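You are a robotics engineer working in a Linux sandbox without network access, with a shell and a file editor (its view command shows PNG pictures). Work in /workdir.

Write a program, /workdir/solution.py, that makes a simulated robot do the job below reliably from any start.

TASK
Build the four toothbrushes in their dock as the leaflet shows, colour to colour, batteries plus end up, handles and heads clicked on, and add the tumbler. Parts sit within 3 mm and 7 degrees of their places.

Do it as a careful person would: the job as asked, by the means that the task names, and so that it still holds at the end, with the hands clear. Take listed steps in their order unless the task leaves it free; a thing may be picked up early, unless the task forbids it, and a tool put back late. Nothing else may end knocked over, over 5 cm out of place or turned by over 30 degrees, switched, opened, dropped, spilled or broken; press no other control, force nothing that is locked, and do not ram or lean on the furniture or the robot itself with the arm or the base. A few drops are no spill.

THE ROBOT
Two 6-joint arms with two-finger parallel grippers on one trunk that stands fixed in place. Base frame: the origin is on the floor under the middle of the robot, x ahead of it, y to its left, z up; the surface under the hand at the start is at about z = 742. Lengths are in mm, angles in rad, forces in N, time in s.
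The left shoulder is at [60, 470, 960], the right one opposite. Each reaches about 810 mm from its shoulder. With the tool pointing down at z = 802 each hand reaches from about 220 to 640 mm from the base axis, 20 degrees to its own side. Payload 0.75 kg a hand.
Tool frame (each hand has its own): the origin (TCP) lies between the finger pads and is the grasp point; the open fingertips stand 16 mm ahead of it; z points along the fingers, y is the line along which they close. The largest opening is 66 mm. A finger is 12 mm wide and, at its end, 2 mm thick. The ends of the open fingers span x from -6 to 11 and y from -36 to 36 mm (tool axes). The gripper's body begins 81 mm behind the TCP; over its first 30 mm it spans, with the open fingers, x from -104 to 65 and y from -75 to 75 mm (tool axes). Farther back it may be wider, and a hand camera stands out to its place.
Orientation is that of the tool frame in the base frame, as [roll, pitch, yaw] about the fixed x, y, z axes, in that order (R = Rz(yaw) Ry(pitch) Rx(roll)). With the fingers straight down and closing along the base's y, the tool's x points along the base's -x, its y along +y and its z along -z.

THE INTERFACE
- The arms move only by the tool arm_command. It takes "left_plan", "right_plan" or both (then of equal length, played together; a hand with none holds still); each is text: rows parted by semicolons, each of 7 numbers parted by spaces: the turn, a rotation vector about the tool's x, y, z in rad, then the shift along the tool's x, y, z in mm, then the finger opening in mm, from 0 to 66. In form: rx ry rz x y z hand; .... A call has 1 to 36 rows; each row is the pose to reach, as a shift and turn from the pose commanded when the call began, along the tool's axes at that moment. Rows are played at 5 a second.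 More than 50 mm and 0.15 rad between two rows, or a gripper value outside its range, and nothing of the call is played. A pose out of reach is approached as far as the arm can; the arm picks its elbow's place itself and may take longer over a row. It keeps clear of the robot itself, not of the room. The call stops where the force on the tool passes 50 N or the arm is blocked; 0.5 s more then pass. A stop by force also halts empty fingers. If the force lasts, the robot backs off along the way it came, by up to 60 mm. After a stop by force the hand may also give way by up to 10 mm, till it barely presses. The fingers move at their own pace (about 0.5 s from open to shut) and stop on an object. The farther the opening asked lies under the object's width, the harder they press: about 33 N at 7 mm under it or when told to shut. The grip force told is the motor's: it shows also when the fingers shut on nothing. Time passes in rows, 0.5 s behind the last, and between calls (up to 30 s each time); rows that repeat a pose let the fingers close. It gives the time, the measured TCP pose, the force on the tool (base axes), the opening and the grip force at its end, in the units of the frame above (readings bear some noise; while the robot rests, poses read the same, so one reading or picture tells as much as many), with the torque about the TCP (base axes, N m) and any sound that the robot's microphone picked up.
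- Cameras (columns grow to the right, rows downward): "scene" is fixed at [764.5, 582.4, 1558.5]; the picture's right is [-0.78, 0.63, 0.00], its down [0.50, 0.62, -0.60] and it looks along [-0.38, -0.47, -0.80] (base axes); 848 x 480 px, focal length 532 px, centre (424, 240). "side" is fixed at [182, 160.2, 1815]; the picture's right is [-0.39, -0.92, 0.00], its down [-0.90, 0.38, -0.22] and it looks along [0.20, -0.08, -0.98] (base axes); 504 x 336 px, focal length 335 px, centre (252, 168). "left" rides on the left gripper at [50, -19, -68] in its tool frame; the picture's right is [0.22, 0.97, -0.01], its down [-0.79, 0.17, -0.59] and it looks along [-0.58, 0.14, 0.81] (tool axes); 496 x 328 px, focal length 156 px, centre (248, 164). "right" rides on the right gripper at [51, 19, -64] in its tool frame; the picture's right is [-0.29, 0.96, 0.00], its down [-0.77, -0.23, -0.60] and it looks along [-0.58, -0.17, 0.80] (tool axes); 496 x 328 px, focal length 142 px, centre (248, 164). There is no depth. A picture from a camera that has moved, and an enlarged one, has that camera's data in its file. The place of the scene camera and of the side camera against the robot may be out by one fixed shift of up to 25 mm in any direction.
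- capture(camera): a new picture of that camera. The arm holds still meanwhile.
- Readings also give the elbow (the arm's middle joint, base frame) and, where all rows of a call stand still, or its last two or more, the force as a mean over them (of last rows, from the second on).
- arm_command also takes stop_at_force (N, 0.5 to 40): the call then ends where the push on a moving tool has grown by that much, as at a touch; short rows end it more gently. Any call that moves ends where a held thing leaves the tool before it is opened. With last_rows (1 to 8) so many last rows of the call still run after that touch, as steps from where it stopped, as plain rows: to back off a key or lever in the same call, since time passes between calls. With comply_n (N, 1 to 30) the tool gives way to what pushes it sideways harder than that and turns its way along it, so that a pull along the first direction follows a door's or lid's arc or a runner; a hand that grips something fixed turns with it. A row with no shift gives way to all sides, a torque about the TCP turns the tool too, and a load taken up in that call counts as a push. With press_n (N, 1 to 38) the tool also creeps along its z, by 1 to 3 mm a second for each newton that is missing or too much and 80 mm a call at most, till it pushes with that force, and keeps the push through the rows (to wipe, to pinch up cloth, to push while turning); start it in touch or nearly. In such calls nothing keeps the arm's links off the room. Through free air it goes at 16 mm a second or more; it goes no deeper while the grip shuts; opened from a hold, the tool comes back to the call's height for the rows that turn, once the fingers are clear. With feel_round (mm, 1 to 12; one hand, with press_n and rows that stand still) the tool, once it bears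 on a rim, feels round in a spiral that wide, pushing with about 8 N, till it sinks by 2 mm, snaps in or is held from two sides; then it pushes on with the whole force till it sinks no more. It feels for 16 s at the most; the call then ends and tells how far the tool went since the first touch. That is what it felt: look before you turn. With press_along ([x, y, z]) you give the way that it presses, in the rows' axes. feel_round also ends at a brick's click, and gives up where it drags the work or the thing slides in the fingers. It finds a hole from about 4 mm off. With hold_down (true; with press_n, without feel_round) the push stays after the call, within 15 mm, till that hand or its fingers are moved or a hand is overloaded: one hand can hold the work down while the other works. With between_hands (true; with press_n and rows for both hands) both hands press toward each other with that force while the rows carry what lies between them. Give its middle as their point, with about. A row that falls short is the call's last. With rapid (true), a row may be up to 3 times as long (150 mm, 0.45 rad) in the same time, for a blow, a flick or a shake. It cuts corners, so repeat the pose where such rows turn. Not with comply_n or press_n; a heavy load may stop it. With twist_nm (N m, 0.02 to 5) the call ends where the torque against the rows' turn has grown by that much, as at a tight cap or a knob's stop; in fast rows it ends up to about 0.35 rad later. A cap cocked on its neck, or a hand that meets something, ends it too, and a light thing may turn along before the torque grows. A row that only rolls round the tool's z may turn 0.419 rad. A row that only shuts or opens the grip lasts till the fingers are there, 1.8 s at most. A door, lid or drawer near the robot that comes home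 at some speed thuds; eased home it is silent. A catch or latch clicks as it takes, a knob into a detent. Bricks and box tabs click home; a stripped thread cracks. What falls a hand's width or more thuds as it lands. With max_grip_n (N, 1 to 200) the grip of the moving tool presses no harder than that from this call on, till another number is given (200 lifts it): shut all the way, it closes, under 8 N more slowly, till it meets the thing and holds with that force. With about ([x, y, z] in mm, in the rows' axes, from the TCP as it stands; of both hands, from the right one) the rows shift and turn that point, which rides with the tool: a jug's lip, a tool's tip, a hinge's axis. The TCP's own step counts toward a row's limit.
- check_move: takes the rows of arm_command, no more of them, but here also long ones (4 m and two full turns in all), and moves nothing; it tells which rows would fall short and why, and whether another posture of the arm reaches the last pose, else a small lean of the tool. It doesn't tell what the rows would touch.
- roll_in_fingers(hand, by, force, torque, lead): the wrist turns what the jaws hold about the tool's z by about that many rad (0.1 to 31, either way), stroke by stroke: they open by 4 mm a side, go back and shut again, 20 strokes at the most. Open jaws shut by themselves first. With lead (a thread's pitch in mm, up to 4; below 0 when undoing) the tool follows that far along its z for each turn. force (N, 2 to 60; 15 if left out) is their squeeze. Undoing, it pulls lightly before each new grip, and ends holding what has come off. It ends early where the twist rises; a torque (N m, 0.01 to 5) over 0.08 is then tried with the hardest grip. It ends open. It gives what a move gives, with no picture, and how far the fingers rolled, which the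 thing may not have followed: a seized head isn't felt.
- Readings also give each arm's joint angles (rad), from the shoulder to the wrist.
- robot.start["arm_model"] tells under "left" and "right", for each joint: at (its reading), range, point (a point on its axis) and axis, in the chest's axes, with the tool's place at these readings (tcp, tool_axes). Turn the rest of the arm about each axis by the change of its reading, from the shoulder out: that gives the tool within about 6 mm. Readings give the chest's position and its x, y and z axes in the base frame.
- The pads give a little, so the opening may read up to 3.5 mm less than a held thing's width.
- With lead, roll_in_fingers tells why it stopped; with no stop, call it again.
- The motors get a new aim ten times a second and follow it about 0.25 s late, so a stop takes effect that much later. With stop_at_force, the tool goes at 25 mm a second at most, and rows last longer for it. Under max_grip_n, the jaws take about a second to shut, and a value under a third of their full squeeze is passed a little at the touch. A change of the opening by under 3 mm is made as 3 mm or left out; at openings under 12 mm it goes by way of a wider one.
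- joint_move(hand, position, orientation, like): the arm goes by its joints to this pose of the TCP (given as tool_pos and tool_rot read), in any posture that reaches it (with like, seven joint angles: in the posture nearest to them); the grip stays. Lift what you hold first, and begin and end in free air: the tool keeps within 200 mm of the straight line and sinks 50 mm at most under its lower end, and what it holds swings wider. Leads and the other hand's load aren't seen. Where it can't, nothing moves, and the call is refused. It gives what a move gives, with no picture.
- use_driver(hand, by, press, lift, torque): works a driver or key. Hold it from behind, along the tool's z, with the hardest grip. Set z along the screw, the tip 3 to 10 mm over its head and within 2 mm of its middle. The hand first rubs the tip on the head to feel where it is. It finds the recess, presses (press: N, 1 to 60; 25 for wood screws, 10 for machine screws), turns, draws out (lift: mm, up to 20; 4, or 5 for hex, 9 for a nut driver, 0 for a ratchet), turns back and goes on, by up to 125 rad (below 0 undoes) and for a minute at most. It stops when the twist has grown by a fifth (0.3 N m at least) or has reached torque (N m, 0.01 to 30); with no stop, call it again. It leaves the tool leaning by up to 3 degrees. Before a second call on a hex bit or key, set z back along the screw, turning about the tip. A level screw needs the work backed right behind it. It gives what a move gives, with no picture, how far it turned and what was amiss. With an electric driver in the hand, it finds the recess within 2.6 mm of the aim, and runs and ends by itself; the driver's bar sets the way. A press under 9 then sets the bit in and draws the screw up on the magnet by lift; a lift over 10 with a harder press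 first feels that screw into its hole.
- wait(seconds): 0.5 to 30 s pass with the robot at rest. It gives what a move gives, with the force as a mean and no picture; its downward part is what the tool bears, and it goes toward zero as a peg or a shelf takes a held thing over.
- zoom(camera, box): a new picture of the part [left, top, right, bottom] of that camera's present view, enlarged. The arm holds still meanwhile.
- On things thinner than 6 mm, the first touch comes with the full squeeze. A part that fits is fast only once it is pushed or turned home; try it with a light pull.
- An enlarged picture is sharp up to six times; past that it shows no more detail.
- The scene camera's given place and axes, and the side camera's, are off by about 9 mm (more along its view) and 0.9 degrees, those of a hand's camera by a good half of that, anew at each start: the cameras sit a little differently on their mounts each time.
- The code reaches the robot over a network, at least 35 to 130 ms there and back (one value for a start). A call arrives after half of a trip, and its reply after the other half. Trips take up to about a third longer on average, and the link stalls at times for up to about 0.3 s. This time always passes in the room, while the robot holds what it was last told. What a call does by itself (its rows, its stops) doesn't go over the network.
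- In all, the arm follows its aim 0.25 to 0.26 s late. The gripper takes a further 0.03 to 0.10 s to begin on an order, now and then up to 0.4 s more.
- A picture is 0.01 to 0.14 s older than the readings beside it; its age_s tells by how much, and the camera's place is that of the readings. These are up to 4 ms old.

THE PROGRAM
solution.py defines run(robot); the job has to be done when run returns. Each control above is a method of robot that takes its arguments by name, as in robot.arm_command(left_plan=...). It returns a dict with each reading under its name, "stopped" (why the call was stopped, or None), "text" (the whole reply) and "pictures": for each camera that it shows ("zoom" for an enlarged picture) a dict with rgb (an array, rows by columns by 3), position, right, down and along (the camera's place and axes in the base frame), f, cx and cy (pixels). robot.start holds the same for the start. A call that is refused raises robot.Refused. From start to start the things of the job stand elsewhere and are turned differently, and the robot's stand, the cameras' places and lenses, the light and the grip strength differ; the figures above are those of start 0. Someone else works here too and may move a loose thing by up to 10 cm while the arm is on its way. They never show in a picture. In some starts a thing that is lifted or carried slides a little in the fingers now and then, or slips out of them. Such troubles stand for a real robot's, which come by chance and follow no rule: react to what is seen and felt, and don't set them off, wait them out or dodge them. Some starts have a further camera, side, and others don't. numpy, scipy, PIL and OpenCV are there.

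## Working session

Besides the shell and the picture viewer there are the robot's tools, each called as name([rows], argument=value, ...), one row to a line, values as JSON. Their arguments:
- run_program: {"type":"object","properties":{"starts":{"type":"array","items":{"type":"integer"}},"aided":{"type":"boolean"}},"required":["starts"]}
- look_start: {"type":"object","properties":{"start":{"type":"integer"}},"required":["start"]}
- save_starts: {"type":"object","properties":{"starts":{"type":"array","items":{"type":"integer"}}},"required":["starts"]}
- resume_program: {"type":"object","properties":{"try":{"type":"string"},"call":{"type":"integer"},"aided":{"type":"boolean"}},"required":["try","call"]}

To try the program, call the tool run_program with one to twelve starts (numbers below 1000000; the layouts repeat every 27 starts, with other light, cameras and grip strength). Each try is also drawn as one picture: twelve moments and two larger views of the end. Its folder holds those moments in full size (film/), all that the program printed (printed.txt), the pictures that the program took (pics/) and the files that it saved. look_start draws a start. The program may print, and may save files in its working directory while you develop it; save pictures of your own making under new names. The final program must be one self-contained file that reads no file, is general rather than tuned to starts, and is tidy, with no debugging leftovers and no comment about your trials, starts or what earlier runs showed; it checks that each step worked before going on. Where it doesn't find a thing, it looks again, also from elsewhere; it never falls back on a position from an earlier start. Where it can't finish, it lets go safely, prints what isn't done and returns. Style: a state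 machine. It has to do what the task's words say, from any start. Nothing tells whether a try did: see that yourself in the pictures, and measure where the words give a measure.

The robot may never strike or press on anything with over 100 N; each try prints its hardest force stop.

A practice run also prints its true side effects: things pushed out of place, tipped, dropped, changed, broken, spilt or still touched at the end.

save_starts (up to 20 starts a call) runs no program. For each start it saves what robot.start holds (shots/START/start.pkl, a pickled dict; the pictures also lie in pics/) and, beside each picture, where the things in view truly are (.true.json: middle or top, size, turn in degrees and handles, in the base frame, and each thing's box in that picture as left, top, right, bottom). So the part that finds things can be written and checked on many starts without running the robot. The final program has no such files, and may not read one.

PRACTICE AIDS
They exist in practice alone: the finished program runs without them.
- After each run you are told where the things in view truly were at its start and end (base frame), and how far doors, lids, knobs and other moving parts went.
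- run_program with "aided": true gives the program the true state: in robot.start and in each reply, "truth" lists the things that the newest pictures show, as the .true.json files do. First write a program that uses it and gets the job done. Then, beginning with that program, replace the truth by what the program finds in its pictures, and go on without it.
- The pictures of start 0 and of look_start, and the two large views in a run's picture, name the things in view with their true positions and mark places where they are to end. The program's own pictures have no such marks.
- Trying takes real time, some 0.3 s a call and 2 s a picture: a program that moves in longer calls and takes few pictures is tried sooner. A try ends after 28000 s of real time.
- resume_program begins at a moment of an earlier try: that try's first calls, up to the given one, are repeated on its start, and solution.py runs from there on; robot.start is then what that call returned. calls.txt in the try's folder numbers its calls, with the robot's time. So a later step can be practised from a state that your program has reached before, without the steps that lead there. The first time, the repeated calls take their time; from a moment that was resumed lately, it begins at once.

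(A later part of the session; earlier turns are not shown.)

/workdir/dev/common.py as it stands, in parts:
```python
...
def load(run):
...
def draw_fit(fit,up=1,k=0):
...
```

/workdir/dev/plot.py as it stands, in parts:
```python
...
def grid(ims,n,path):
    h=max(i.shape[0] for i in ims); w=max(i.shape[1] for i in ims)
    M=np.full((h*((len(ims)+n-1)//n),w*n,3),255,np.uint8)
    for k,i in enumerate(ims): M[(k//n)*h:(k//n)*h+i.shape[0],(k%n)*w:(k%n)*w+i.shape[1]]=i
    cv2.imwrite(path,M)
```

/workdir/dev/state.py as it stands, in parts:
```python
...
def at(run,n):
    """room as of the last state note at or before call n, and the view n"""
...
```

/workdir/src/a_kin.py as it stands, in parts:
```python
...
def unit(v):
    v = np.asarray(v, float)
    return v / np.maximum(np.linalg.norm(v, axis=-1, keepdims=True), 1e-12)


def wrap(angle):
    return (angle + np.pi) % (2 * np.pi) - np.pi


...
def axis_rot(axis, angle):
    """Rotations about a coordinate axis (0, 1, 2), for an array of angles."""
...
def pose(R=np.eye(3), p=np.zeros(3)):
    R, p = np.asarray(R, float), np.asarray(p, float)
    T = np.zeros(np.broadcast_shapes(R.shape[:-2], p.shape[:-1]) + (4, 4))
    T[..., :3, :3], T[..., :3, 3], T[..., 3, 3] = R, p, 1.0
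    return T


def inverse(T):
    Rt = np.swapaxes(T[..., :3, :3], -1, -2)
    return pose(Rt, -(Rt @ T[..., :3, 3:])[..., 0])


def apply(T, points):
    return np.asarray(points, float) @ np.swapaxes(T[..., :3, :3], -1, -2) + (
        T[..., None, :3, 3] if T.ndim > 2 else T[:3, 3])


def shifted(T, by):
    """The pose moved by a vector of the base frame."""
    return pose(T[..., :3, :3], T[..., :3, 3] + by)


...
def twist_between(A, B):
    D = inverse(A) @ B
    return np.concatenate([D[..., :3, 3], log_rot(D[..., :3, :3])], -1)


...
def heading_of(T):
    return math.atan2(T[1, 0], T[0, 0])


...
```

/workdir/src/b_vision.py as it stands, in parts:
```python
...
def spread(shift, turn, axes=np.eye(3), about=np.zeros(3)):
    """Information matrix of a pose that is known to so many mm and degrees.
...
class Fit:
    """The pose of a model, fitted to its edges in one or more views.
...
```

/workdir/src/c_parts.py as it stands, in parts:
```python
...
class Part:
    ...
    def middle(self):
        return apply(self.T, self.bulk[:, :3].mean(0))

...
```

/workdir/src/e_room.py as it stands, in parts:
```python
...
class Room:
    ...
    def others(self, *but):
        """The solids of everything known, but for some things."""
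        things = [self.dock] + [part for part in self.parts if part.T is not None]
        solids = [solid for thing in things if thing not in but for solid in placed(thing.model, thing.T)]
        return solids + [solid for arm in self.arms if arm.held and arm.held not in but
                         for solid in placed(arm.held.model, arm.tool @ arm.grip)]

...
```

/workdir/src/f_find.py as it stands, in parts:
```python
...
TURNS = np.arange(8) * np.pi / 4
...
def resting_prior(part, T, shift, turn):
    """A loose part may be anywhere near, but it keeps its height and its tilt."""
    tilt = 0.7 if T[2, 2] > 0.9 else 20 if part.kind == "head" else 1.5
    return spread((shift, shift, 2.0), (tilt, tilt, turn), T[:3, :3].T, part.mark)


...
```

View /workdir/v/a.png

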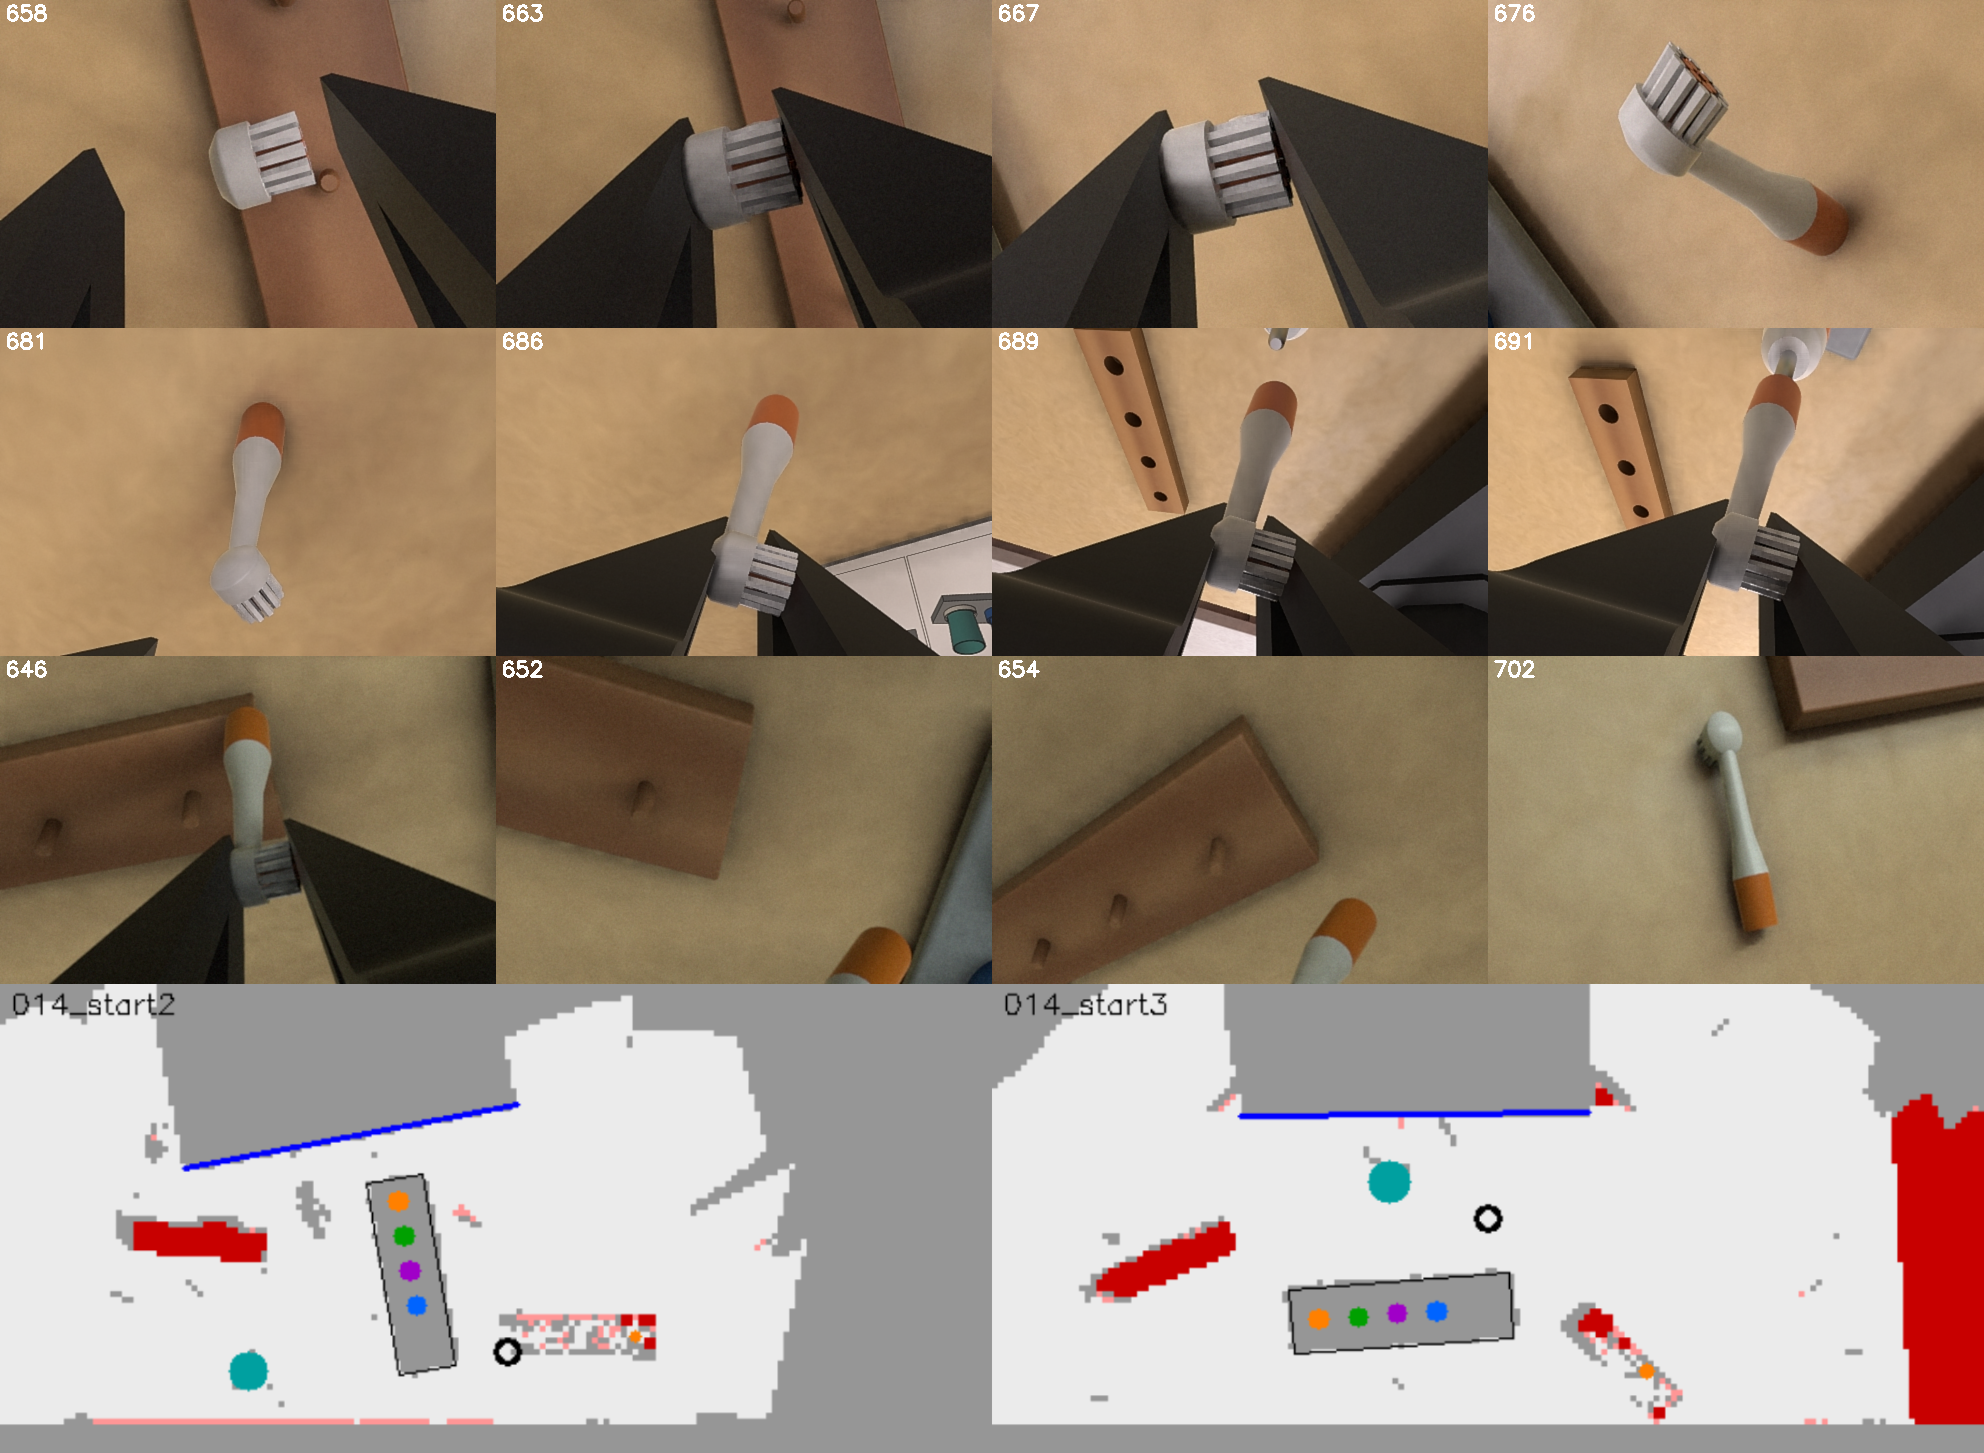

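```bash
cd /workdir/dev && cat > an40.py <<'EOF'
from state import *
ims=[]
run='014_start3'
for n in (676,681):
    room,v=at(run,n); p=room.part
    F=[Fit([v],p.model,G,resting_prior(p,G,6,20),room.others(p),12) for G in [p.T@pose(axis_rot(2,t)) for t in TURNS]]
    print(n,'elev',np.degrees(np.arcsin(unit(v.eye-p.middle())[2])),[(round(np.degrees(heading_of(f.T))),round(f.share,2),f.count) for f in F])
    F.sort(key=lambda f:-f.share); ims.append(draw_fit(F[0],2)); G=[f for f in F if abs(wrap(heading_of(f.T)-heading_of(F[0].T)))>.3]; ims.append(draw_fit(G[0],2))
room,v=at(run,663); a=[a for a in room.arms if a.held][0]; p=a.held
tool=v.T@inverse(a.mount)
for sl in (0,9):
    grip=shifted(a.grip,-sl*tool[2,:3]*(1,0,1))
    prior = spread((3, 1, 3), (2, 5, 2), grip[:3, :3].T, apply(inverse(grip), (3,0,8)))
    f=Fit([v],p.model,tool@grip,prior,room.others(p),5); ims.append(draw_fit(f,2)); print(twist_between(tool@a.grip,f.T))
grid(ims,2,'../v/a.png')
log=load(run); calls=[x for x in log[1:] if not x[0].startswith('note')]
for n in (658,663,667,676,681,686): print(n,[(t['centre'],t['yaw'],t['tilt'],t['foot_top_z']) for t in calls[n-1][2].get('truth',[]) if t['name']=='orange brush head'])
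EOF
python an40.py
```

```text
676 elev 56.24437719846867 [(95, 0.74, 150), (128, 0.8, 161), (180, 0.76, 151), (-134, 0.71, 140), (-80, 0.69, 140), (-48, 0.62, 143), (-2, 0.62, 132), (40, 0.64, 137)]
681 elev 59.74513353965221 [(128, 0.74, 129), (173, 0.62, 122), (-148, 0.66, 124), (-99, 0.64, 123), (-54, 0.72, 120), (-5, 0.7, 123), (39, 0.77, 136), (88, 0.99, 173)]
[-1.38  0.07  1.5  -0.    0.01 -0.01]
[ -2.41  -1.11 -10.7   -0.01   0.01  -0.  ]
658 [([269.0, -217.0, 796.0], -133.0, 0, [758.0, 833.0])]
663 [([272.0, -219.0, 842.0], -135.0, 3, [804.0, 880.0])]
667 [([481.0, 0.0, 815.0], 88.0, 3, [777.0, 853.0])]
676 [([484.0, -1.0, 783.0], 89.0, 0, [746.0, 821.0])]
681 [([484.0, -1.0, 783.0], 89.0, 0, [746.0, 821.0])]
686 [([481.0, 4.0, 838.0], 132.0, 12, [799.0, 877.0])]
```

View /workdir/v/a.png

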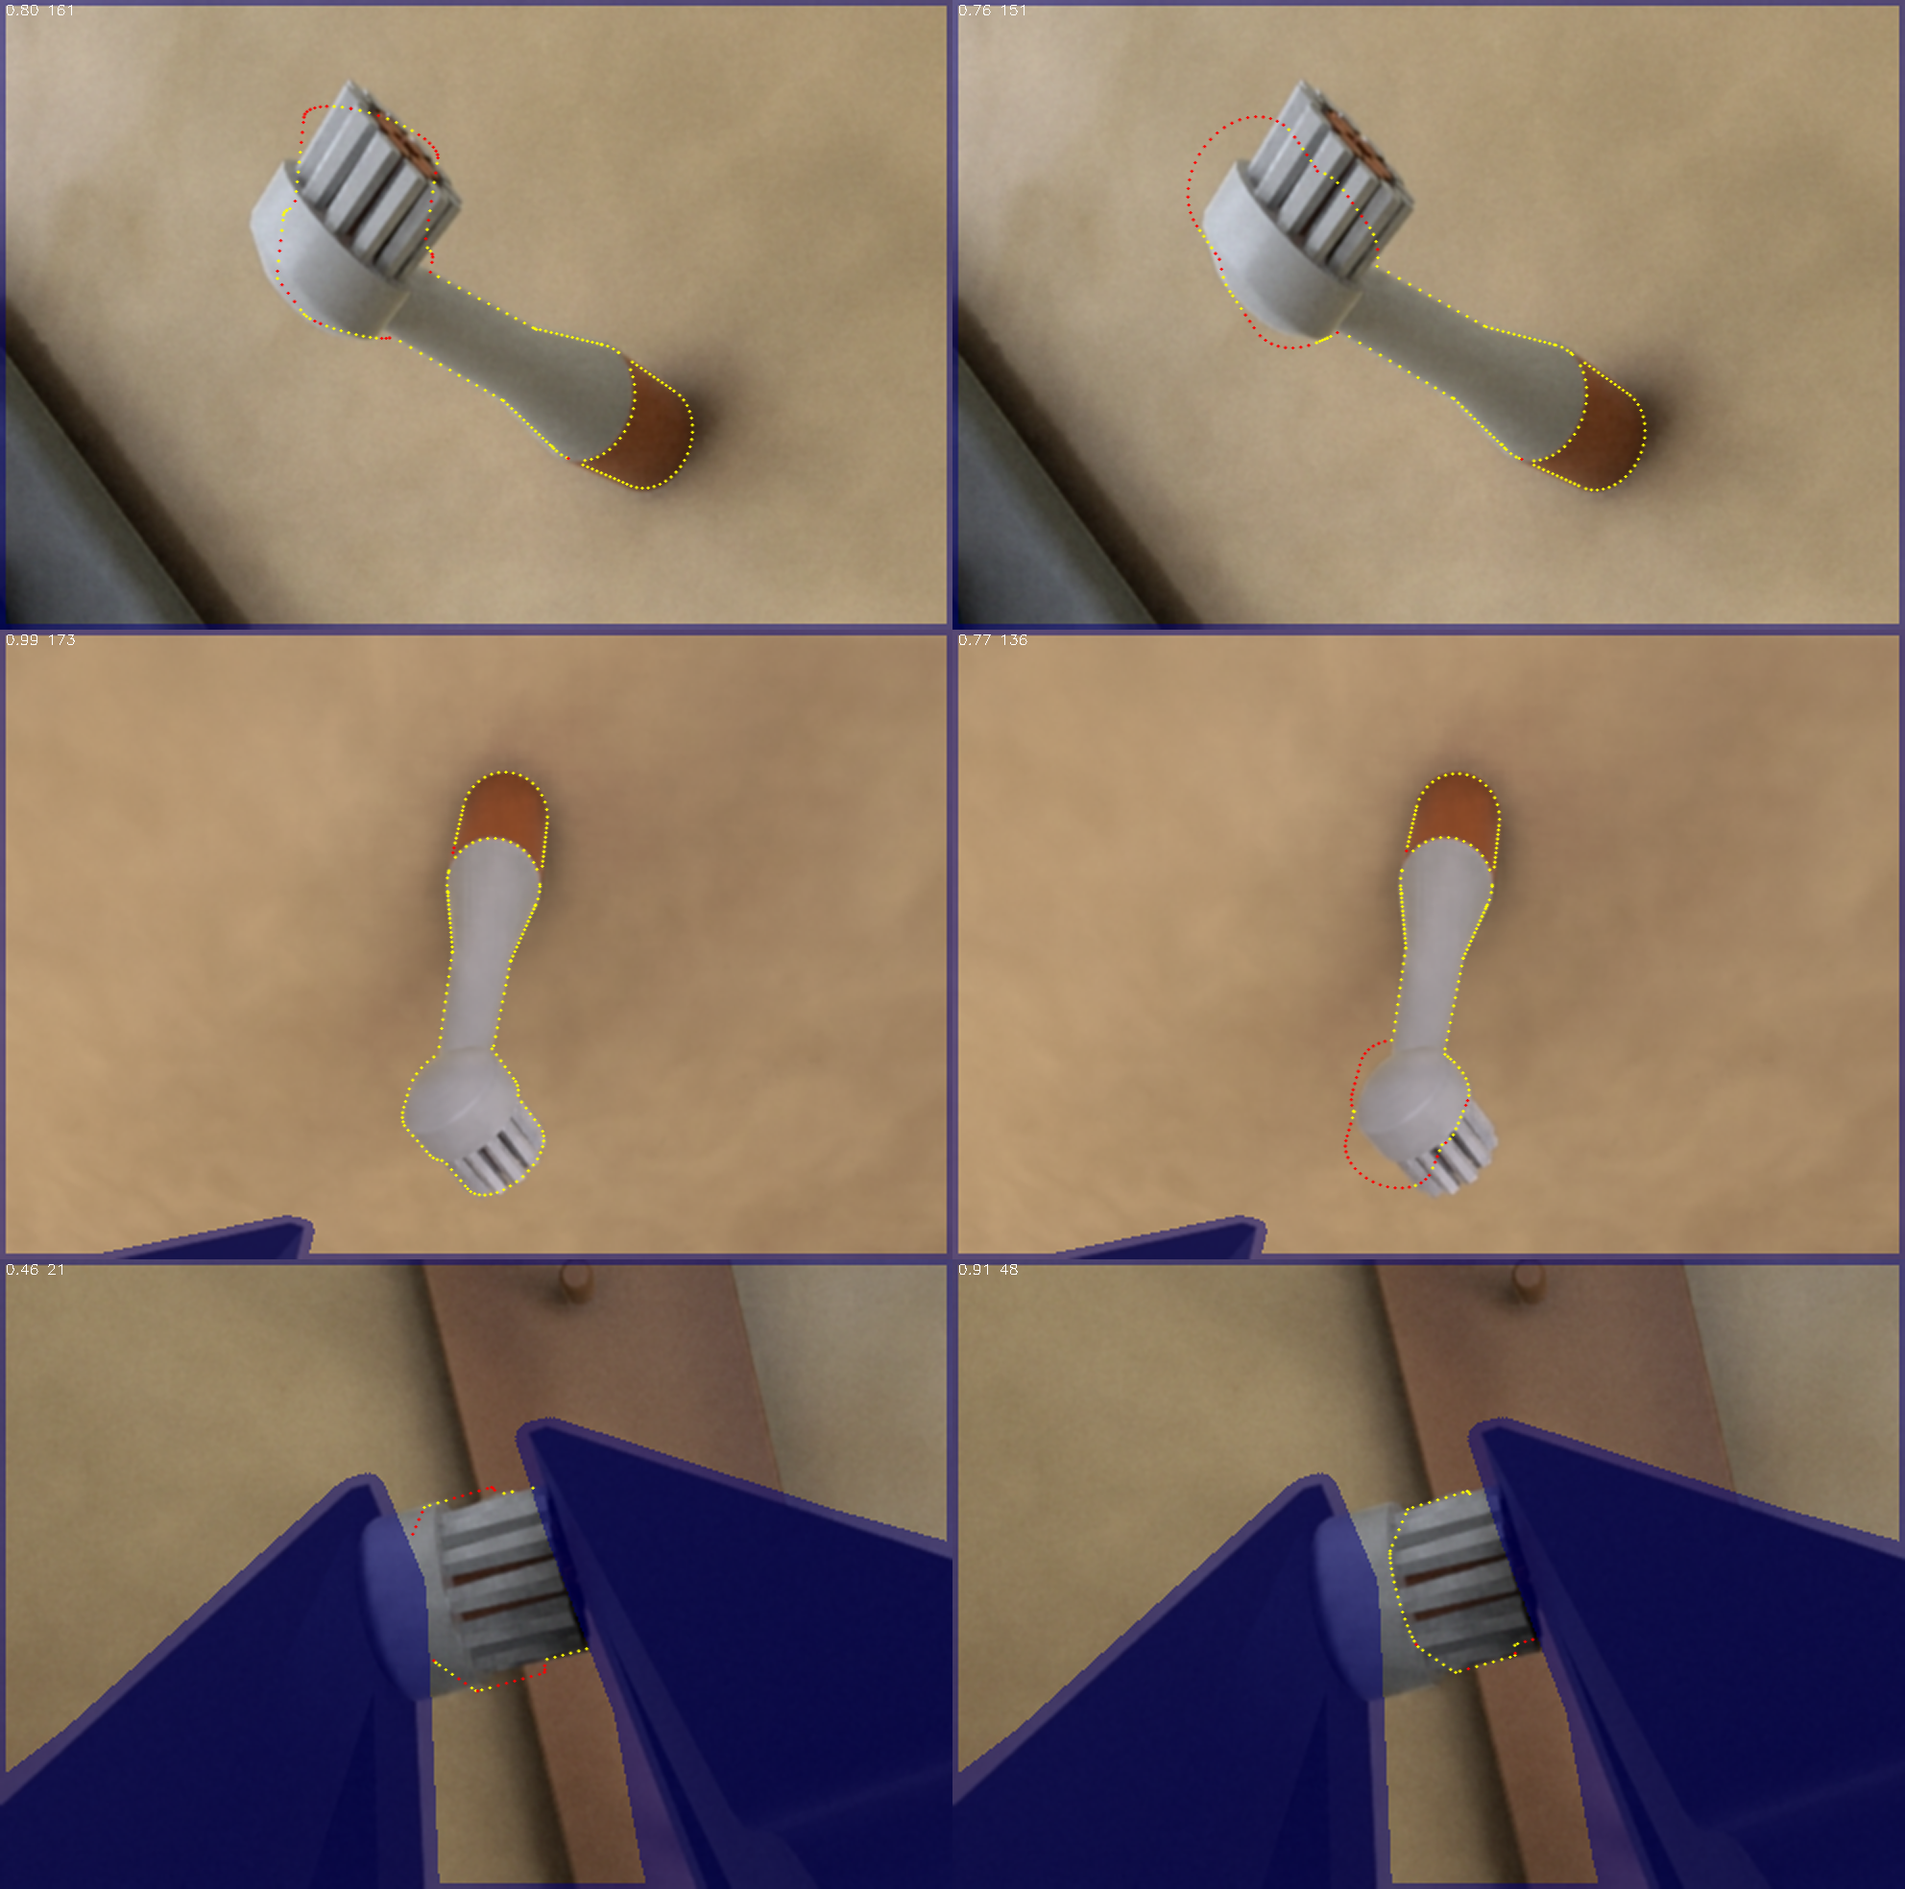

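```bash
cd /workdir && wc -l src/*.py && cat src/a_kin.py src/b_vision.py
```

```text
   162 src/a_kin.py
   356 src/b_vision.py
   152 src/c_parts.py
   185 src/d_arm.py
   308 src/e_room.py
   389 src/f_find.py
   137 src/g_plan.py
   171 src/h_skill.py
   214 src/i_job.py
  2074 total
import math
import re
from collections import namedtuple
from contextlib import suppress

import cv2
import numpy as np
from scipy import ndimage
from scipy.optimize import least_squares
from scipy.spatial import ConvexHull, KDTree
from scipy.spatial.transform import Rotation

# ----------------------------------------------------------------------------
# Geometry and arm kinematics (mm, rad; poses are 4 x 4 matrices)
# ----------------------------------------------------------------------------

UP = np.array([0.0, 0.0, 1.0])
JOINTS = [0, 1, 3, 4, 5, 6]  # the third of the seven readings is no joint


def unit(v):
    v = np.asarray(v, float)
    return v / np.maximum(np.linalg.norm(v, axis=-1, keepdims=True), 1e-12)


def wrap(angle):
    return (angle + np.pi) % (2 * np.pi) - np.pi


def exp_rot(v):
    return Rotation.from_rotvec(np.array(v, float)).as_matrix()


def log_rot(R):
    return Rotation.from_matrix(np.array(R)).as_rotvec()


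def axis_rot(axis, angle):
    """Rotations about a coordinate axis (0, 1, 2), for an array of angles."""
    angle = np.asarray(angle, float)
    i, j = (axis + 1) % 3, (axis + 2) % 3
    R = np.zeros(angle.shape + (3, 3))
    R[..., axis, axis] = 1.0
    R[..., i, i] = R[..., j, j] = np.cos(angle)
    R[..., j, i] = np.sin(angle)
    R[..., i, j] = -R[..., j, i]
    return R


def pose(R=np.eye(3), p=np.zeros(3)):
    R, p = np.asarray(R, float), np.asarray(p, float)
    T = np.zeros(np.broadcast_shapes(R.shape[:-2], p.shape[:-1]) + (4, 4))
    T[..., :3, :3], T[..., :3, 3], T[..., 3, 3] = R, p, 1.0
    return T


def inverse(T):
    Rt = np.swapaxes(T[..., :3, :3], -1, -2)
    return pose(Rt, -(Rt @ T[..., :3, 3:])[..., 0])


def apply(T, points):
    return np.asarray(points, float) @ np.swapaxes(T[..., :3, :3], -1, -2) + (
        T[..., None, :3, 3] if T.ndim > 2 else T[:3, 3])


def shifted(T, by):
    """The pose moved by a vector of the base frame."""
    return pose(T[..., :3, :3], T[..., :3, 3] + by)


def twist(v):
    """The pose given by a shift and a rotation vector."""
    return pose(exp_rot(v[3:]), v[:3])


def twist_between(A, B):
    D = inverse(A) @ B
    return np.concatenate([D[..., :3, 3], log_rot(D[..., :3, :3])], -1)


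def between(A, B, t):
    turn = log_rot(A[:3, :3].T @ B[:3, :3])
    return pose(A[:3, :3] @ exp_rot(turn * t), A[:3, 3] + t * (B[:3, 3] - A[:3, 3]))


def heading_of(T):
    return math.atan2(T[1, 0], T[0, 0])


def gap_between(A, B):
    """Distance and angle between two poses."""
    return (float(np.linalg.norm(A[:3, 3] - B[:3, 3])),
            float(np.linalg.norm(log_rot(A[:3, :3].T @ B[:3, :3]))))


class Kinematics:
    """Waist, shoulder, elbow and a ball wrist, measured from the robot's arm model."""

    def __init__(self, model, chest):
        points = np.array(model["point"])[JOINTS]
        at = np.array(model["at"])[JOINTS]
        self.low, self.high = np.array(model["range"])[JOINTS].T
        self.sign = float(np.sign(model["axis"][0][2]))
        self.shoulder = points[1] + np.round(chest)
        upper = points[2] - points[1]
        self.upper = float(np.linalg.norm(upper))
        self.crank = math.acos(upper[2] / self.upper) * np.sign(
            upper[:2] @ [math.cos(at[0]), self.sign * math.sin(at[0])]) - at[1]
        self.fore = float(np.linalg.norm(points[4] - points[2]))
        self.hand = float(np.linalg.norm(np.array(model["tcp"]) - points[4]))

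    def frames(self, q):
        """Tool pose, joint axes and a point on each axis."""
        q, s = np.asarray(q, float), self.sign
        waist = axis_rot(2, s * q[..., 0])
        upper = waist @ axis_rot(1, q[..., 1] + self.crank)
        fore = waist @ axis_rot(1, q[..., 1] + q[..., 2])
        rolled = fore @ axis_rot(2, s * q[..., 3])
        tool = rolled @ axis_rot(1, q[..., 4]) @ axis_rot(2, s * q[..., 5])
        elbow = self.shoulder + self.upper * upper[..., 2]
        wrist = elbow + self.fore * fore[..., 2]
        shoulder = np.broadcast_to(self.shoulder, elbow.shape)
        axes = np.stack([s * waist[..., 2], waist[..., 1], waist[..., 1], s * fore[..., 2],
                         rolled[..., 1], s * tool[..., 2]], -2)
        points = np.stack([shoulder, shoulder, elbow, wrist, wrist, wrist], -2)
        return pose(tool, wrist + self.hand * tool[..., 2]), axes, points

    def forward(self, q):
        return self.frames(q)[0]

    def jacobian(self, q):
        """Rows: shift of the TCP, then turn, both in base axes."""
        T, axes, points = self.frames(q)
        return np.vstack([np.cross(axes, T[:3, 3] - points).T, axes.T])

    def solve(self, T, flipped=False):
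        """Joint angles for tool poses; NaN where the wrist is out of reach."""
        s = self.sign
        w = T[..., :3, 3] - self.hand * T[..., :3, 2] - self.shoulder
        heading = np.arctan2(w[..., 1], w[..., 0])
        bend = ((w ** 2).sum(-1) - self.upper ** 2 - self.fore ** 2) / (2 * self.upper * self.fore)
        elbow = np.arccos(np.where(np.abs(bend) <= 1, bend, np.nan))
        shoulder = np.arctan2(np.hypot(w[..., 0], w[..., 1]), w[..., 2]) - np.arctan2(
            self.fore * np.sin(elbow), self.upper + self.fore * np.cos(elbow))
        fore = axis_rot(2, heading) @ axis_rot(1, shoulder + elbow)
        W = np.swapaxes(fore, -1, -2) @ T[..., :3, :3]
        f = -1.0 if flipped else 1.0
        return np.stack([s * heading, shoulder - self.crank, elbow + self.crank,
                         s * np.arctan2(f * W[..., 1, 2], f * W[..., 0, 2]),
                         f * np.arccos(np.clip(W[..., 2, 2], -1, 1)),
                         s * np.arctan2(f * W[..., 2, 1], -f * W[..., 2, 0])], -1)

    def slack(self, q):
        """How far the joints are from their limits (negative if out of range or reach)."""
        return np.nan_to_num(np.minimum(q - self.low, self.high - q), nan=-1.0).min(-1)


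def read_pose(reply, side):
    return pose(Rotation.from_euler("xyz", reply[side + "_tool_rot"]).as_matrix(),
                reply[side + "_tool_pos"])
def trace(*a): pass  # DEV
from a_kin import *  # DEV


# ----------------------------------------------------------------------------
# Pictures, solids and fitting solids to the edges in pictures
# ----------------------------------------------------------------------------

ORANGE, GREEN, PURPLE, BLUE, TEAL, YELLOW, WHITE, BLACK, GREY, UNKNOWN, OWN = range(11)
PALE = (WHITE, GREY, UNKNOWN)
COLOUR_NAMES = ("orange", "green", "purple", "blue")
HUES = np.radians([-48.0, -130.0, 54.0, 128.0, 186.0, -74.0])  # in the (ln R/G, ln B/G) plane


def colour_features(rgb):
    """ln R/G, ln B/G and ln of the brightness."""
    ln = np.log(rgb + 10.0)
    return ln[..., 0] - ln[..., 1], ln[..., 2] - ln[..., 1], ln.mean(-1)


def affinity(rgb, material):
    """The higher, the more a colour is like the material."""
    a, b, light = colour_features(rgb)
    hue = HUES[np.minimum(material, YELLOW)]
    c, s = np.cos(hue), np.sin(hue)
    tinted = a * c + b * s - 0.8 * np.abs(b * c - a * s)
    plain = 0.7 * light * ((material == WHITE) * 1.0 - (material == BLACK)) - np.hypot(a, b)
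    return np.where(material <= YELLOW, tinted, np.where(material == UNKNOWN, 0.0, plain))


def white_balance(picture):
    """Channel gains that make the palest pixels of a picture neutral."""
    rgb = np.asarray(picture["rgb"], float).reshape(-1, 3)
    white = rgb[rgb.min(1) >= np.percentile(rgb.min(1), 99)].mean(0) + 1.0
    return np.clip(white[1] / white, 0.8, 1.25)


def camera_pose(picture):
    u, _, vt = np.linalg.svd(np.c_[picture["right"], picture["down"], picture["along"]])
    return pose(u @ vt, picture["position"])


class View:
    """A picture, the pose of its camera and the pixels that the fingers leave free."""

    def __init__(self, picture, T=None, balance=(1.0, 1.0, 1.0)):
        self.rgb = cv2.GaussianBlur(np.asarray(picture["rgb"], np.float32), (0, 0), 0.7)
        self.rgb *= np.asarray(balance, np.float32)
        self.f = float(picture["f"])
        self.centre = np.array([picture["cx"], picture["cy"]]) - 0.5
        self.T = camera_pose(picture) if T is None else T
        self.free = np.zeros(self.rgb.shape[:2], np.uint8)
        self.free[3:-3, 3:-3] = 1

    @property
    def eye(self):
        return self.T[:3, 3]

    def depth(self, points):
        return (np.asarray(points) - self.eye) @ self.T[:3, 2]

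    def project(self, points):
        c = (np.asarray(points) - self.eye) @ self.T[:3, :3]
        return self.centre + self.f * c[..., :2] / np.maximum(c[..., 2:], 1e-3)

    def rays(self, pixels):
        xy = (np.asarray(pixels, float) - self.centre) / self.f
        return unit(np.concatenate([xy, np.ones_like(xy[..., :1])], -1) @ self.T[:3, :3].T)

    def at_height(self, pixels, z):
        d = self.rays(pixels)
        return self.eye + d * ((z - self.eye[2]) / np.minimum(d[..., 2], -1e-3))[..., None]

    def colours(self, pixels):
        """Colours at pixels given as an array of rows by columns by 2."""
        return cv2.remap(self.rgb, np.asarray(pixels, np.float32), None, cv2.INTER_LINEAR,
                         borderMode=cv2.BORDER_REPLICATE)

    def shows(self, pixels):
        rows, columns = self.free.shape
        u = np.clip(np.round(pixels[..., 0]), 0, columns - 1).astype(int)
        v = np.clip(np.round(pixels[..., 1]), 0, rows - 1).astype(int)
        return self.free[v, u] > 0

    def hide(self, points, margin):
        """Mark the convex hull of some points as not to be used."""
        points = points[self.depth(points) > 2.0]
        if len(points) > 2:
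            hull = cv2.convexHull(np.clip(self.project(points), -2e4, 2e4).round().astype(np.int32))
            cv2.fillConvexPoly(self.free, hull, 0)
            cv2.polylines(self.free, [hull], True, 0, max(1, int(2 * margin)))


class Lathe:
    """A solid of revolution about z.

    Each row is a corner of the profile: radius, height, whether it shows as a line,
    and the material and shade of the face that leads on to the next corner.
    """

    def __init__(self, rows, scale):
        rows = np.array(rows, float)
        self.r, self.z = rows[:, 0] * scale, rows[:, 1] * scale
        self.sharp = rows[:, 2] > 0
        self.material, self.shade = rows[:-1, 3].astype(int), rows[:-1, 4]
        self.dr, self.dz = np.diff(self.r), np.diff(self.z)
        self.length = np.hypot(self.dr, self.dz)
        self.nr, self.nz = self.dz / self.length, -self.dr / self.length
        self.offset = self.nr * self.r[:-1] + self.nz * self.z[:-1]
        self.middle = np.array([0, 0, (self.z.min() + self.z.max()) / 2])
        self.reach = float(np.hypot(self.r, self.z - self.middle[2]).max())

    def hit(self, eye, rays):
        """Distance along each ray to the solid, and the face met."""
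        d = rays[:, None, :]
        k0, k1, n2 = self.offset - self.nz * eye[2], -self.nz * d[..., 2], self.nr ** 2
        flat = d[..., 0] ** 2 + d[..., 1] ** 2
        cross, out = eye[0] * d[..., 0] + eye[1] * d[..., 1], eye[0] ** 2 + eye[1] ** 2
        a, b, c = n2 * flat - k1 ** 2, n2 * cross - k0 * k1, n2 * out - k0 ** 2
        root = np.sqrt(np.maximum(b * b - a * c, 0))
        t = np.stack([-b - root, -b + root]) / np.where(np.abs(a) < 1e-12, 1e-12, a)
        r = np.sqrt(np.maximum(out + t * (2 * cross + t * flat), 0)) - self.r[:-1]
        z = eye[2] + t * d[..., 2] - self.z[:-1]
        along = (r * self.dr + z * self.dz) / self.length ** 2
        on = (np.abs(r * self.nr + z * self.nz) < 1e-3) & (along >= 0) & (along <= 1) & (t > 1)
        t = np.where(on, t, np.inf).min(0)
        return t.min(1), t.argmin(1)

    def outline(self, eye, step):
        """Points on the lines that the solid shows from there, their directions and labels."""
        points, tangents, labels = [], [], []
        out, bearing = math.hypot(eye[0], eye[1]), math.atan2(eye[1], eye[0])
        for i in np.flatnonzero(self.r > 0.5):
            angle = np.linspace(0, 2 * np.pi, int(np.clip(6.3 * self.r[i] / step, 10, 48)), False)
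            if not self.sharp[i]:
                faces = [max(i - 1, 0), min(i, len(self.dr) - 1)]
                facing = (self.nr[faces, None] * out * np.cos(angle - bearing)
                          + (self.nz[faces] * eye[2] - self.offset[faces])[:, None])
                angle = angle[facing[0] * facing[1] < 0]
            c, s = np.cos(angle), np.sin(angle)
            points.append(np.c_[self.r[i] * c, self.r[i] * s, np.full_like(c, self.z[i])])
            tangents.append(np.c_[-s, c, 0 * c])
            labels.append(np.full_like(c, i))
        for i in np.flatnonzero(self.length > step):
            grazing = (self.offset[i] - self.nz[i] * eye[2]) / (self.nr[i] * out + 1e-9)
            if abs(grazing) < 1 and self.nr[i] > 0:
                count = int(min(self.length[i] / step, 14))
                u = (np.arange(count) + 0.5) / count
                r, z = self.r[i] + u * self.dr[i], self.z[i] + u * self.dz[i]
                for angle in (bearing - math.acos(grazing), bearing + math.acos(grazing)):
                    c, s = math.cos(angle), math.sin(angle)
                    points.append(np.c_[r * c, r * s, z])
                    tangents.append(np.tile(unit([self.dr[i] * c, self.dr[i] * s, self.dz[i]]),
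                                            (count, 1)))
                    labels.append(i + u)
        return np.vstack(points), np.vstack(tangents), np.concatenate(labels)


class Convex:
    """The convex hull of some corners; only its edges above a given z are used as lines."""

    def __init__(self, corners, material, lowest):
        hull = ConvexHull(corners)
        self.planes = hull.equations
        self.material = np.full(len(self.planes), material)
        self.shade = np.zeros(len(self.planes))
        self.middle = corners.mean(0)
        self.reach = float(np.linalg.norm(corners - self.middle, axis=1).max())
        self.lines = []
        for i, neighbours in enumerate(hull.neighbors):
            for k, j in enumerate(neighbours):
                ends = corners[np.delete(hull.simplices[i], k)]
                if i < j and ends[:, 2].mean() > lowest:
                    self.lines.append((i, j, *ends))

    def hit(self, eye, rays):
        closing = rays @ self.planes[:, :3].T + 1e-12
        t = -(self.planes @ np.r_[eye, 1]) / closing
        enter = np.where(closing < 0, t, -np.inf)
        near, far = enter.max(1), np.where(closing > 0, t, np.inf).min(1)
        return np.where((near < far) & (near > 1), near, np.inf), enter.argmax(1)

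    def outline(self, eye, step):
        facing = self.planes @ np.r_[eye, 1]
        points, tangents = [np.zeros((0, 3))], [np.zeros((0, 3))]
        for i, j, a, b in self.lines:
            count = int(min(np.linalg.norm(b - a) / step, 30))
            if facing[i] * facing[j] < 0 and count:
                points.append(a + np.outer((np.arange(count) + 0.5) / count, b - a))
                tangents.append(np.tile(unit(b - a), (count, 1)))
        points = np.vstack(points)
        return points, np.vstack(tangents), np.zeros(len(points))


def placed(model, T):
    """A model is a list of (solid, pose, own colour); this gives it at another pose."""
    return [(solid, T @ L, colour) for solid, L, colour in model]


def cast(eye, rays, model):
    """Distance, material, shade and index of the first solid along each ray."""
    distance, material = np.full(len(rays), np.inf), np.full(len(rays), UNKNOWN)
    shade, index = np.zeros(len(rays)), np.full(len(rays), -1)
    for k, (solid, T, colour) in enumerate(model):
        local_eye, local = (eye - T[:3, 3]) @ T[:3, :3], rays @ T[:3, :3]
        to_middle = solid.middle - local_eye
        near = np.flatnonzero(to_middle @ to_middle - (local @ to_middle) ** 2 < solid.reach ** 2)
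        if len(near):
            t, face = solid.hit(local_eye, local[near])
            first = t < distance[near]
            near, face = near[first], face[first]
            distance[near], shade[near], index[near] = t[first], solid.shade[face], k
            material[near] = np.where(solid.material[face] == OWN, colour, solid.material[face])
    return distance, material, shade, index


class Edges:
    """The edge points of a model that one view can see, with what lies on either side."""

    def __init__(self, view, model, T, others=(), spacing=4.0):
        self.view = view
        solids = placed(model, T)
        found = []
        for k, (solid, S, _) in enumerate(solids):
            eye = (view.eye - S[:3, 3]) @ S[:3, :3]
            step = spacing * max(view.depth(apply(S, solid.middle)), 30.0) / view.f
            points, tangents, labels = solid.outline(eye, step)
            found.append(np.c_[apply(S, points), tangents @ S[:3, :3].T, labels, 0 * labels + k])
        found = np.vstack(found)
        found = found[(view.depth(found[:, :3]) > 10) & view.shows(view.project(found[:, :3]))]
        points, owner = found[:, :3], found[:, 7].astype(int)
        pixels = view.project(points)
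        normal = unit(view.project(points + 0.01 * found[:, 3:6]) - pixels) @ [[0, 1], [-1, 0]]
        probes = pixels + np.array([-2.2, -0.3, 0.3, 2.2])[:, None, None] * normal
        distance, material, shade, index = (a.reshape(4, -1) for a in cast(
            view.eye, view.rays(probes.reshape(-1, 2)), solids + list(others)))
        own = np.linalg.norm(points - view.eye, axis=1)
        slack = 1.0 + own / view.f
        seen = distance[1:3].max(0) > own - slack
        seen &= ~((distance < own - 4 * slack) & (index != owner)).any(0)
        steady = (material[0] == material[1]) & (material[2] == material[3])
        crease = (shade[1] != shade[2]) & (shade[0] == shade[1]) & (shade[2] == shade[3])
        keep = seen & steady & ((material[1] != material[2]) | crease)
        self.points = apply(inverse(T), points[keep])
        self.pixels_per_mm = view.f / np.median(view.depth(points[keep])) if keep.any() else 1.0
        self.grain = float(np.clip(self.pixels_per_mm / 2.4, 1, 2.5))  # how exact the model is, in pixels
        self.normal, self.owner, self.label = normal[keep], owner[keep], found[keep, 6]
        self.before, self.after = material[1, keep, None], material[2, keep, None]
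        self.brighter = np.sign(shade[2] - shade[1])[keep, None] * (self.before == self.after)
        # In the shade, a white thing may be darker than what lies behind it.
        self.either_way = (np.isin(self.before, PALE) & np.isin(self.after, PALE) & (self.before != self.after))

    def quality(self, before, after):
        """How well the colours on both sides suit each edge, from 0 to 1."""
        gain = (affinity(before, self.before) - affinity(after, self.before)
                + affinity(after, self.after) - affinity(before, self.after)
                + self.brighter * np.log((after.sum(-1) + 30) / (before.sum(-1) + 30)))
        step = np.linalg.norm(after - before, axis=-1)
        gain = np.maximum(gain + 0.02, 0)
        return step / (step + 14.0) * np.maximum(gain / (gain + 0.12), 0.45 * self.either_way)

    def best_shift(self, T, reach):
        """The shift in the picture, up to `reach` pixels, that suits the edges best, and how well."""
        pixels = self.view.project(apply(T, self.points))[:, None]
        shift, step = np.zeros(2), max(reach / 7.0, 1.5)
        for count in (int(math.ceil(reach / step)), 2):
            span = np.arange(-count, count + 1) * step
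            grid = shift + np.stack(np.meshgrid(span, span), -1).reshape(-1, 2)
            across = self.normal[:, None] * (1.5 + 0.6 * step)
            score = self.quality(self.view.colours(pixels + grid - across),
                                 self.view.colours(pixels + grid + across))
            score = np.where(self.view.shows(pixels + grid), score, 0.2).mean(0)
            shift = grid[np.argmax(score * (1 - 0.1 * (grid ** 2).sum(1) / reach ** 2))]
            step /= 2.5
        return shift, float(score.max())

    def match(self, T, reach, shift=0.0):
        """For each edge point the pixel of the picture's edge across it, and its quality."""
        pixels = self.view.project(apply(T, self.points)) + shift
        t = np.arange(-2 * int(reach) - 6, 2 * int(reach) + 7) * 0.5
        line = pixels[:, None] + t[None, :, None] * self.normal[:, None]
        beside = (self.normal @ [[0, 1], [-1, 0]])[:, None]
        rgb = sum(self.view.colours(line + k * beside) for k in (-1, 0, 1)) / 3
        slope = np.linalg.norm(rgb[:, 6:-2] - rgb[:, 2:-6], axis=-1)
        quality = self.quality(rgb[:, :-8], rgb[:, 8:]) * slope / (slope + 4.0)
        quality *= self.view.shows(line[:, 4:-4])
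        peak = (slope[:, 1:-1] >= slope[:, :-2]) & (slope[:, 1:-1] > slope[:, 2:])
        quality, t = quality[:, 1:-1] * peak, t[5:-5]
        best = np.argmax(quality * np.exp(-0.7 * (t / reach) ** 2), 1)
        rows = np.arange(len(best))
        left, top, right = (slope[rows, best + k] for k in range(3))
        fine = np.clip(0.25 * (right - left) / np.maximum(2 * top - left - right, 1e-6), -0.3, 0.3)
        return pixels + (t[best] + fine)[:, None] * self.normal, quality[rows, best]

    def residuals(self, T, targets):
        """Pixels from the model's edges to the targets, and their change with a twist of T."""
        view = self.view
        M = inverse(view.T) @ T
        c = apply(M, self.points)
        xy = c[:, :2] / c[:, 2:]
        across = (np.c_[self.normal, -(self.normal * xy).sum(1)] * view.f / c[:, 2:]) @ M[:3, :3]
        return (((targets - view.centre - view.f * xy) * self.normal).sum(1),
                np.c_[across, np.cross(self.points, across)])


def spread(shift, turn, axes=np.eye(3), about=np.zeros(3)):
    """Information matrix of a pose that is known to so many mm and degrees.

    The figures hold along and about the given axes, at a point of the model.
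    """
    sigma = np.r_[np.broadcast_to(shift, 3), np.radians(np.broadcast_to(turn, 3))]
    A = np.zeros((6, 6))
    A[:3, :3] = A[3:, 3:] = axes.T
    A[:3, 3:] = axes.T @ np.cross(about, np.eye(3))
    A /= sigma[:, None]
    return A.T @ A


class Fit:
    """The pose of a model, fitted to its edges in one or more views.

    `share` tells which part of the expected edges was found where the model puts them.
    """

    def __init__(self, views, model, guess, prior, others=(), search=6.0):
        self.T, self.information, self.share, self.count = guess, prior, 0.0, 0
        self.guess, self.prior = guess, prior
        self.edges, self.matches = [], []
        for stage, (reach, width) in enumerate(((7, 3.0), (5, 1.5), (3, 0.8), (2, 0.5), (2, 0.5))):
            if stage in (0, 2):
                edges = [Edges(v, model, self.T, others, 4.0 if stage else 7.0) for v in views]
                self.edges = [e for e in edges if len(e.points) >= 6]
                if not self.edges:
                    return
            self.matches = []
            for e in self.edges:
                span = search * e.pixels_per_mm
                shift = e.best_shift(self.T, span)[0] if stage == 0 and span > 3 else 0.0
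                self.matches.append(e.match(self.T, reach * e.grain, shift))
            for w in (30.0, 8.0, width, width) if stage == 0 else (2 * width, width, width):
                self.improve(w)
        good = np.concatenate(self.inliers())
        self.share, self.count = float(good.mean()), int(good.sum())

    def inliers(self):
        return [(np.abs(e.residuals(self.T, targets)[0]) < 1.2 * e.grain) & (quality > 0.1)
                for e, (targets, quality) in zip(self.edges, self.matches)]

    def improve(self, width):
        H, g = self.prior.copy(), self.prior @ twist_between(self.T, self.guess)
        for e, (targets, quality) in zip(self.edges, self.matches):
            r, J = e.residuals(self.T, targets)
            w = quality / ((1 + (r / width / e.grain) ** 2 / 2) * min(width + 0.3, 2.5) * e.grain) ** 2
            H += J.T @ (w[:, None] * J)
            g += J.T @ (w * r)
        step = np.linalg.solve(H, g)
        self.T, self.information = self.T @ twist(step), H
```

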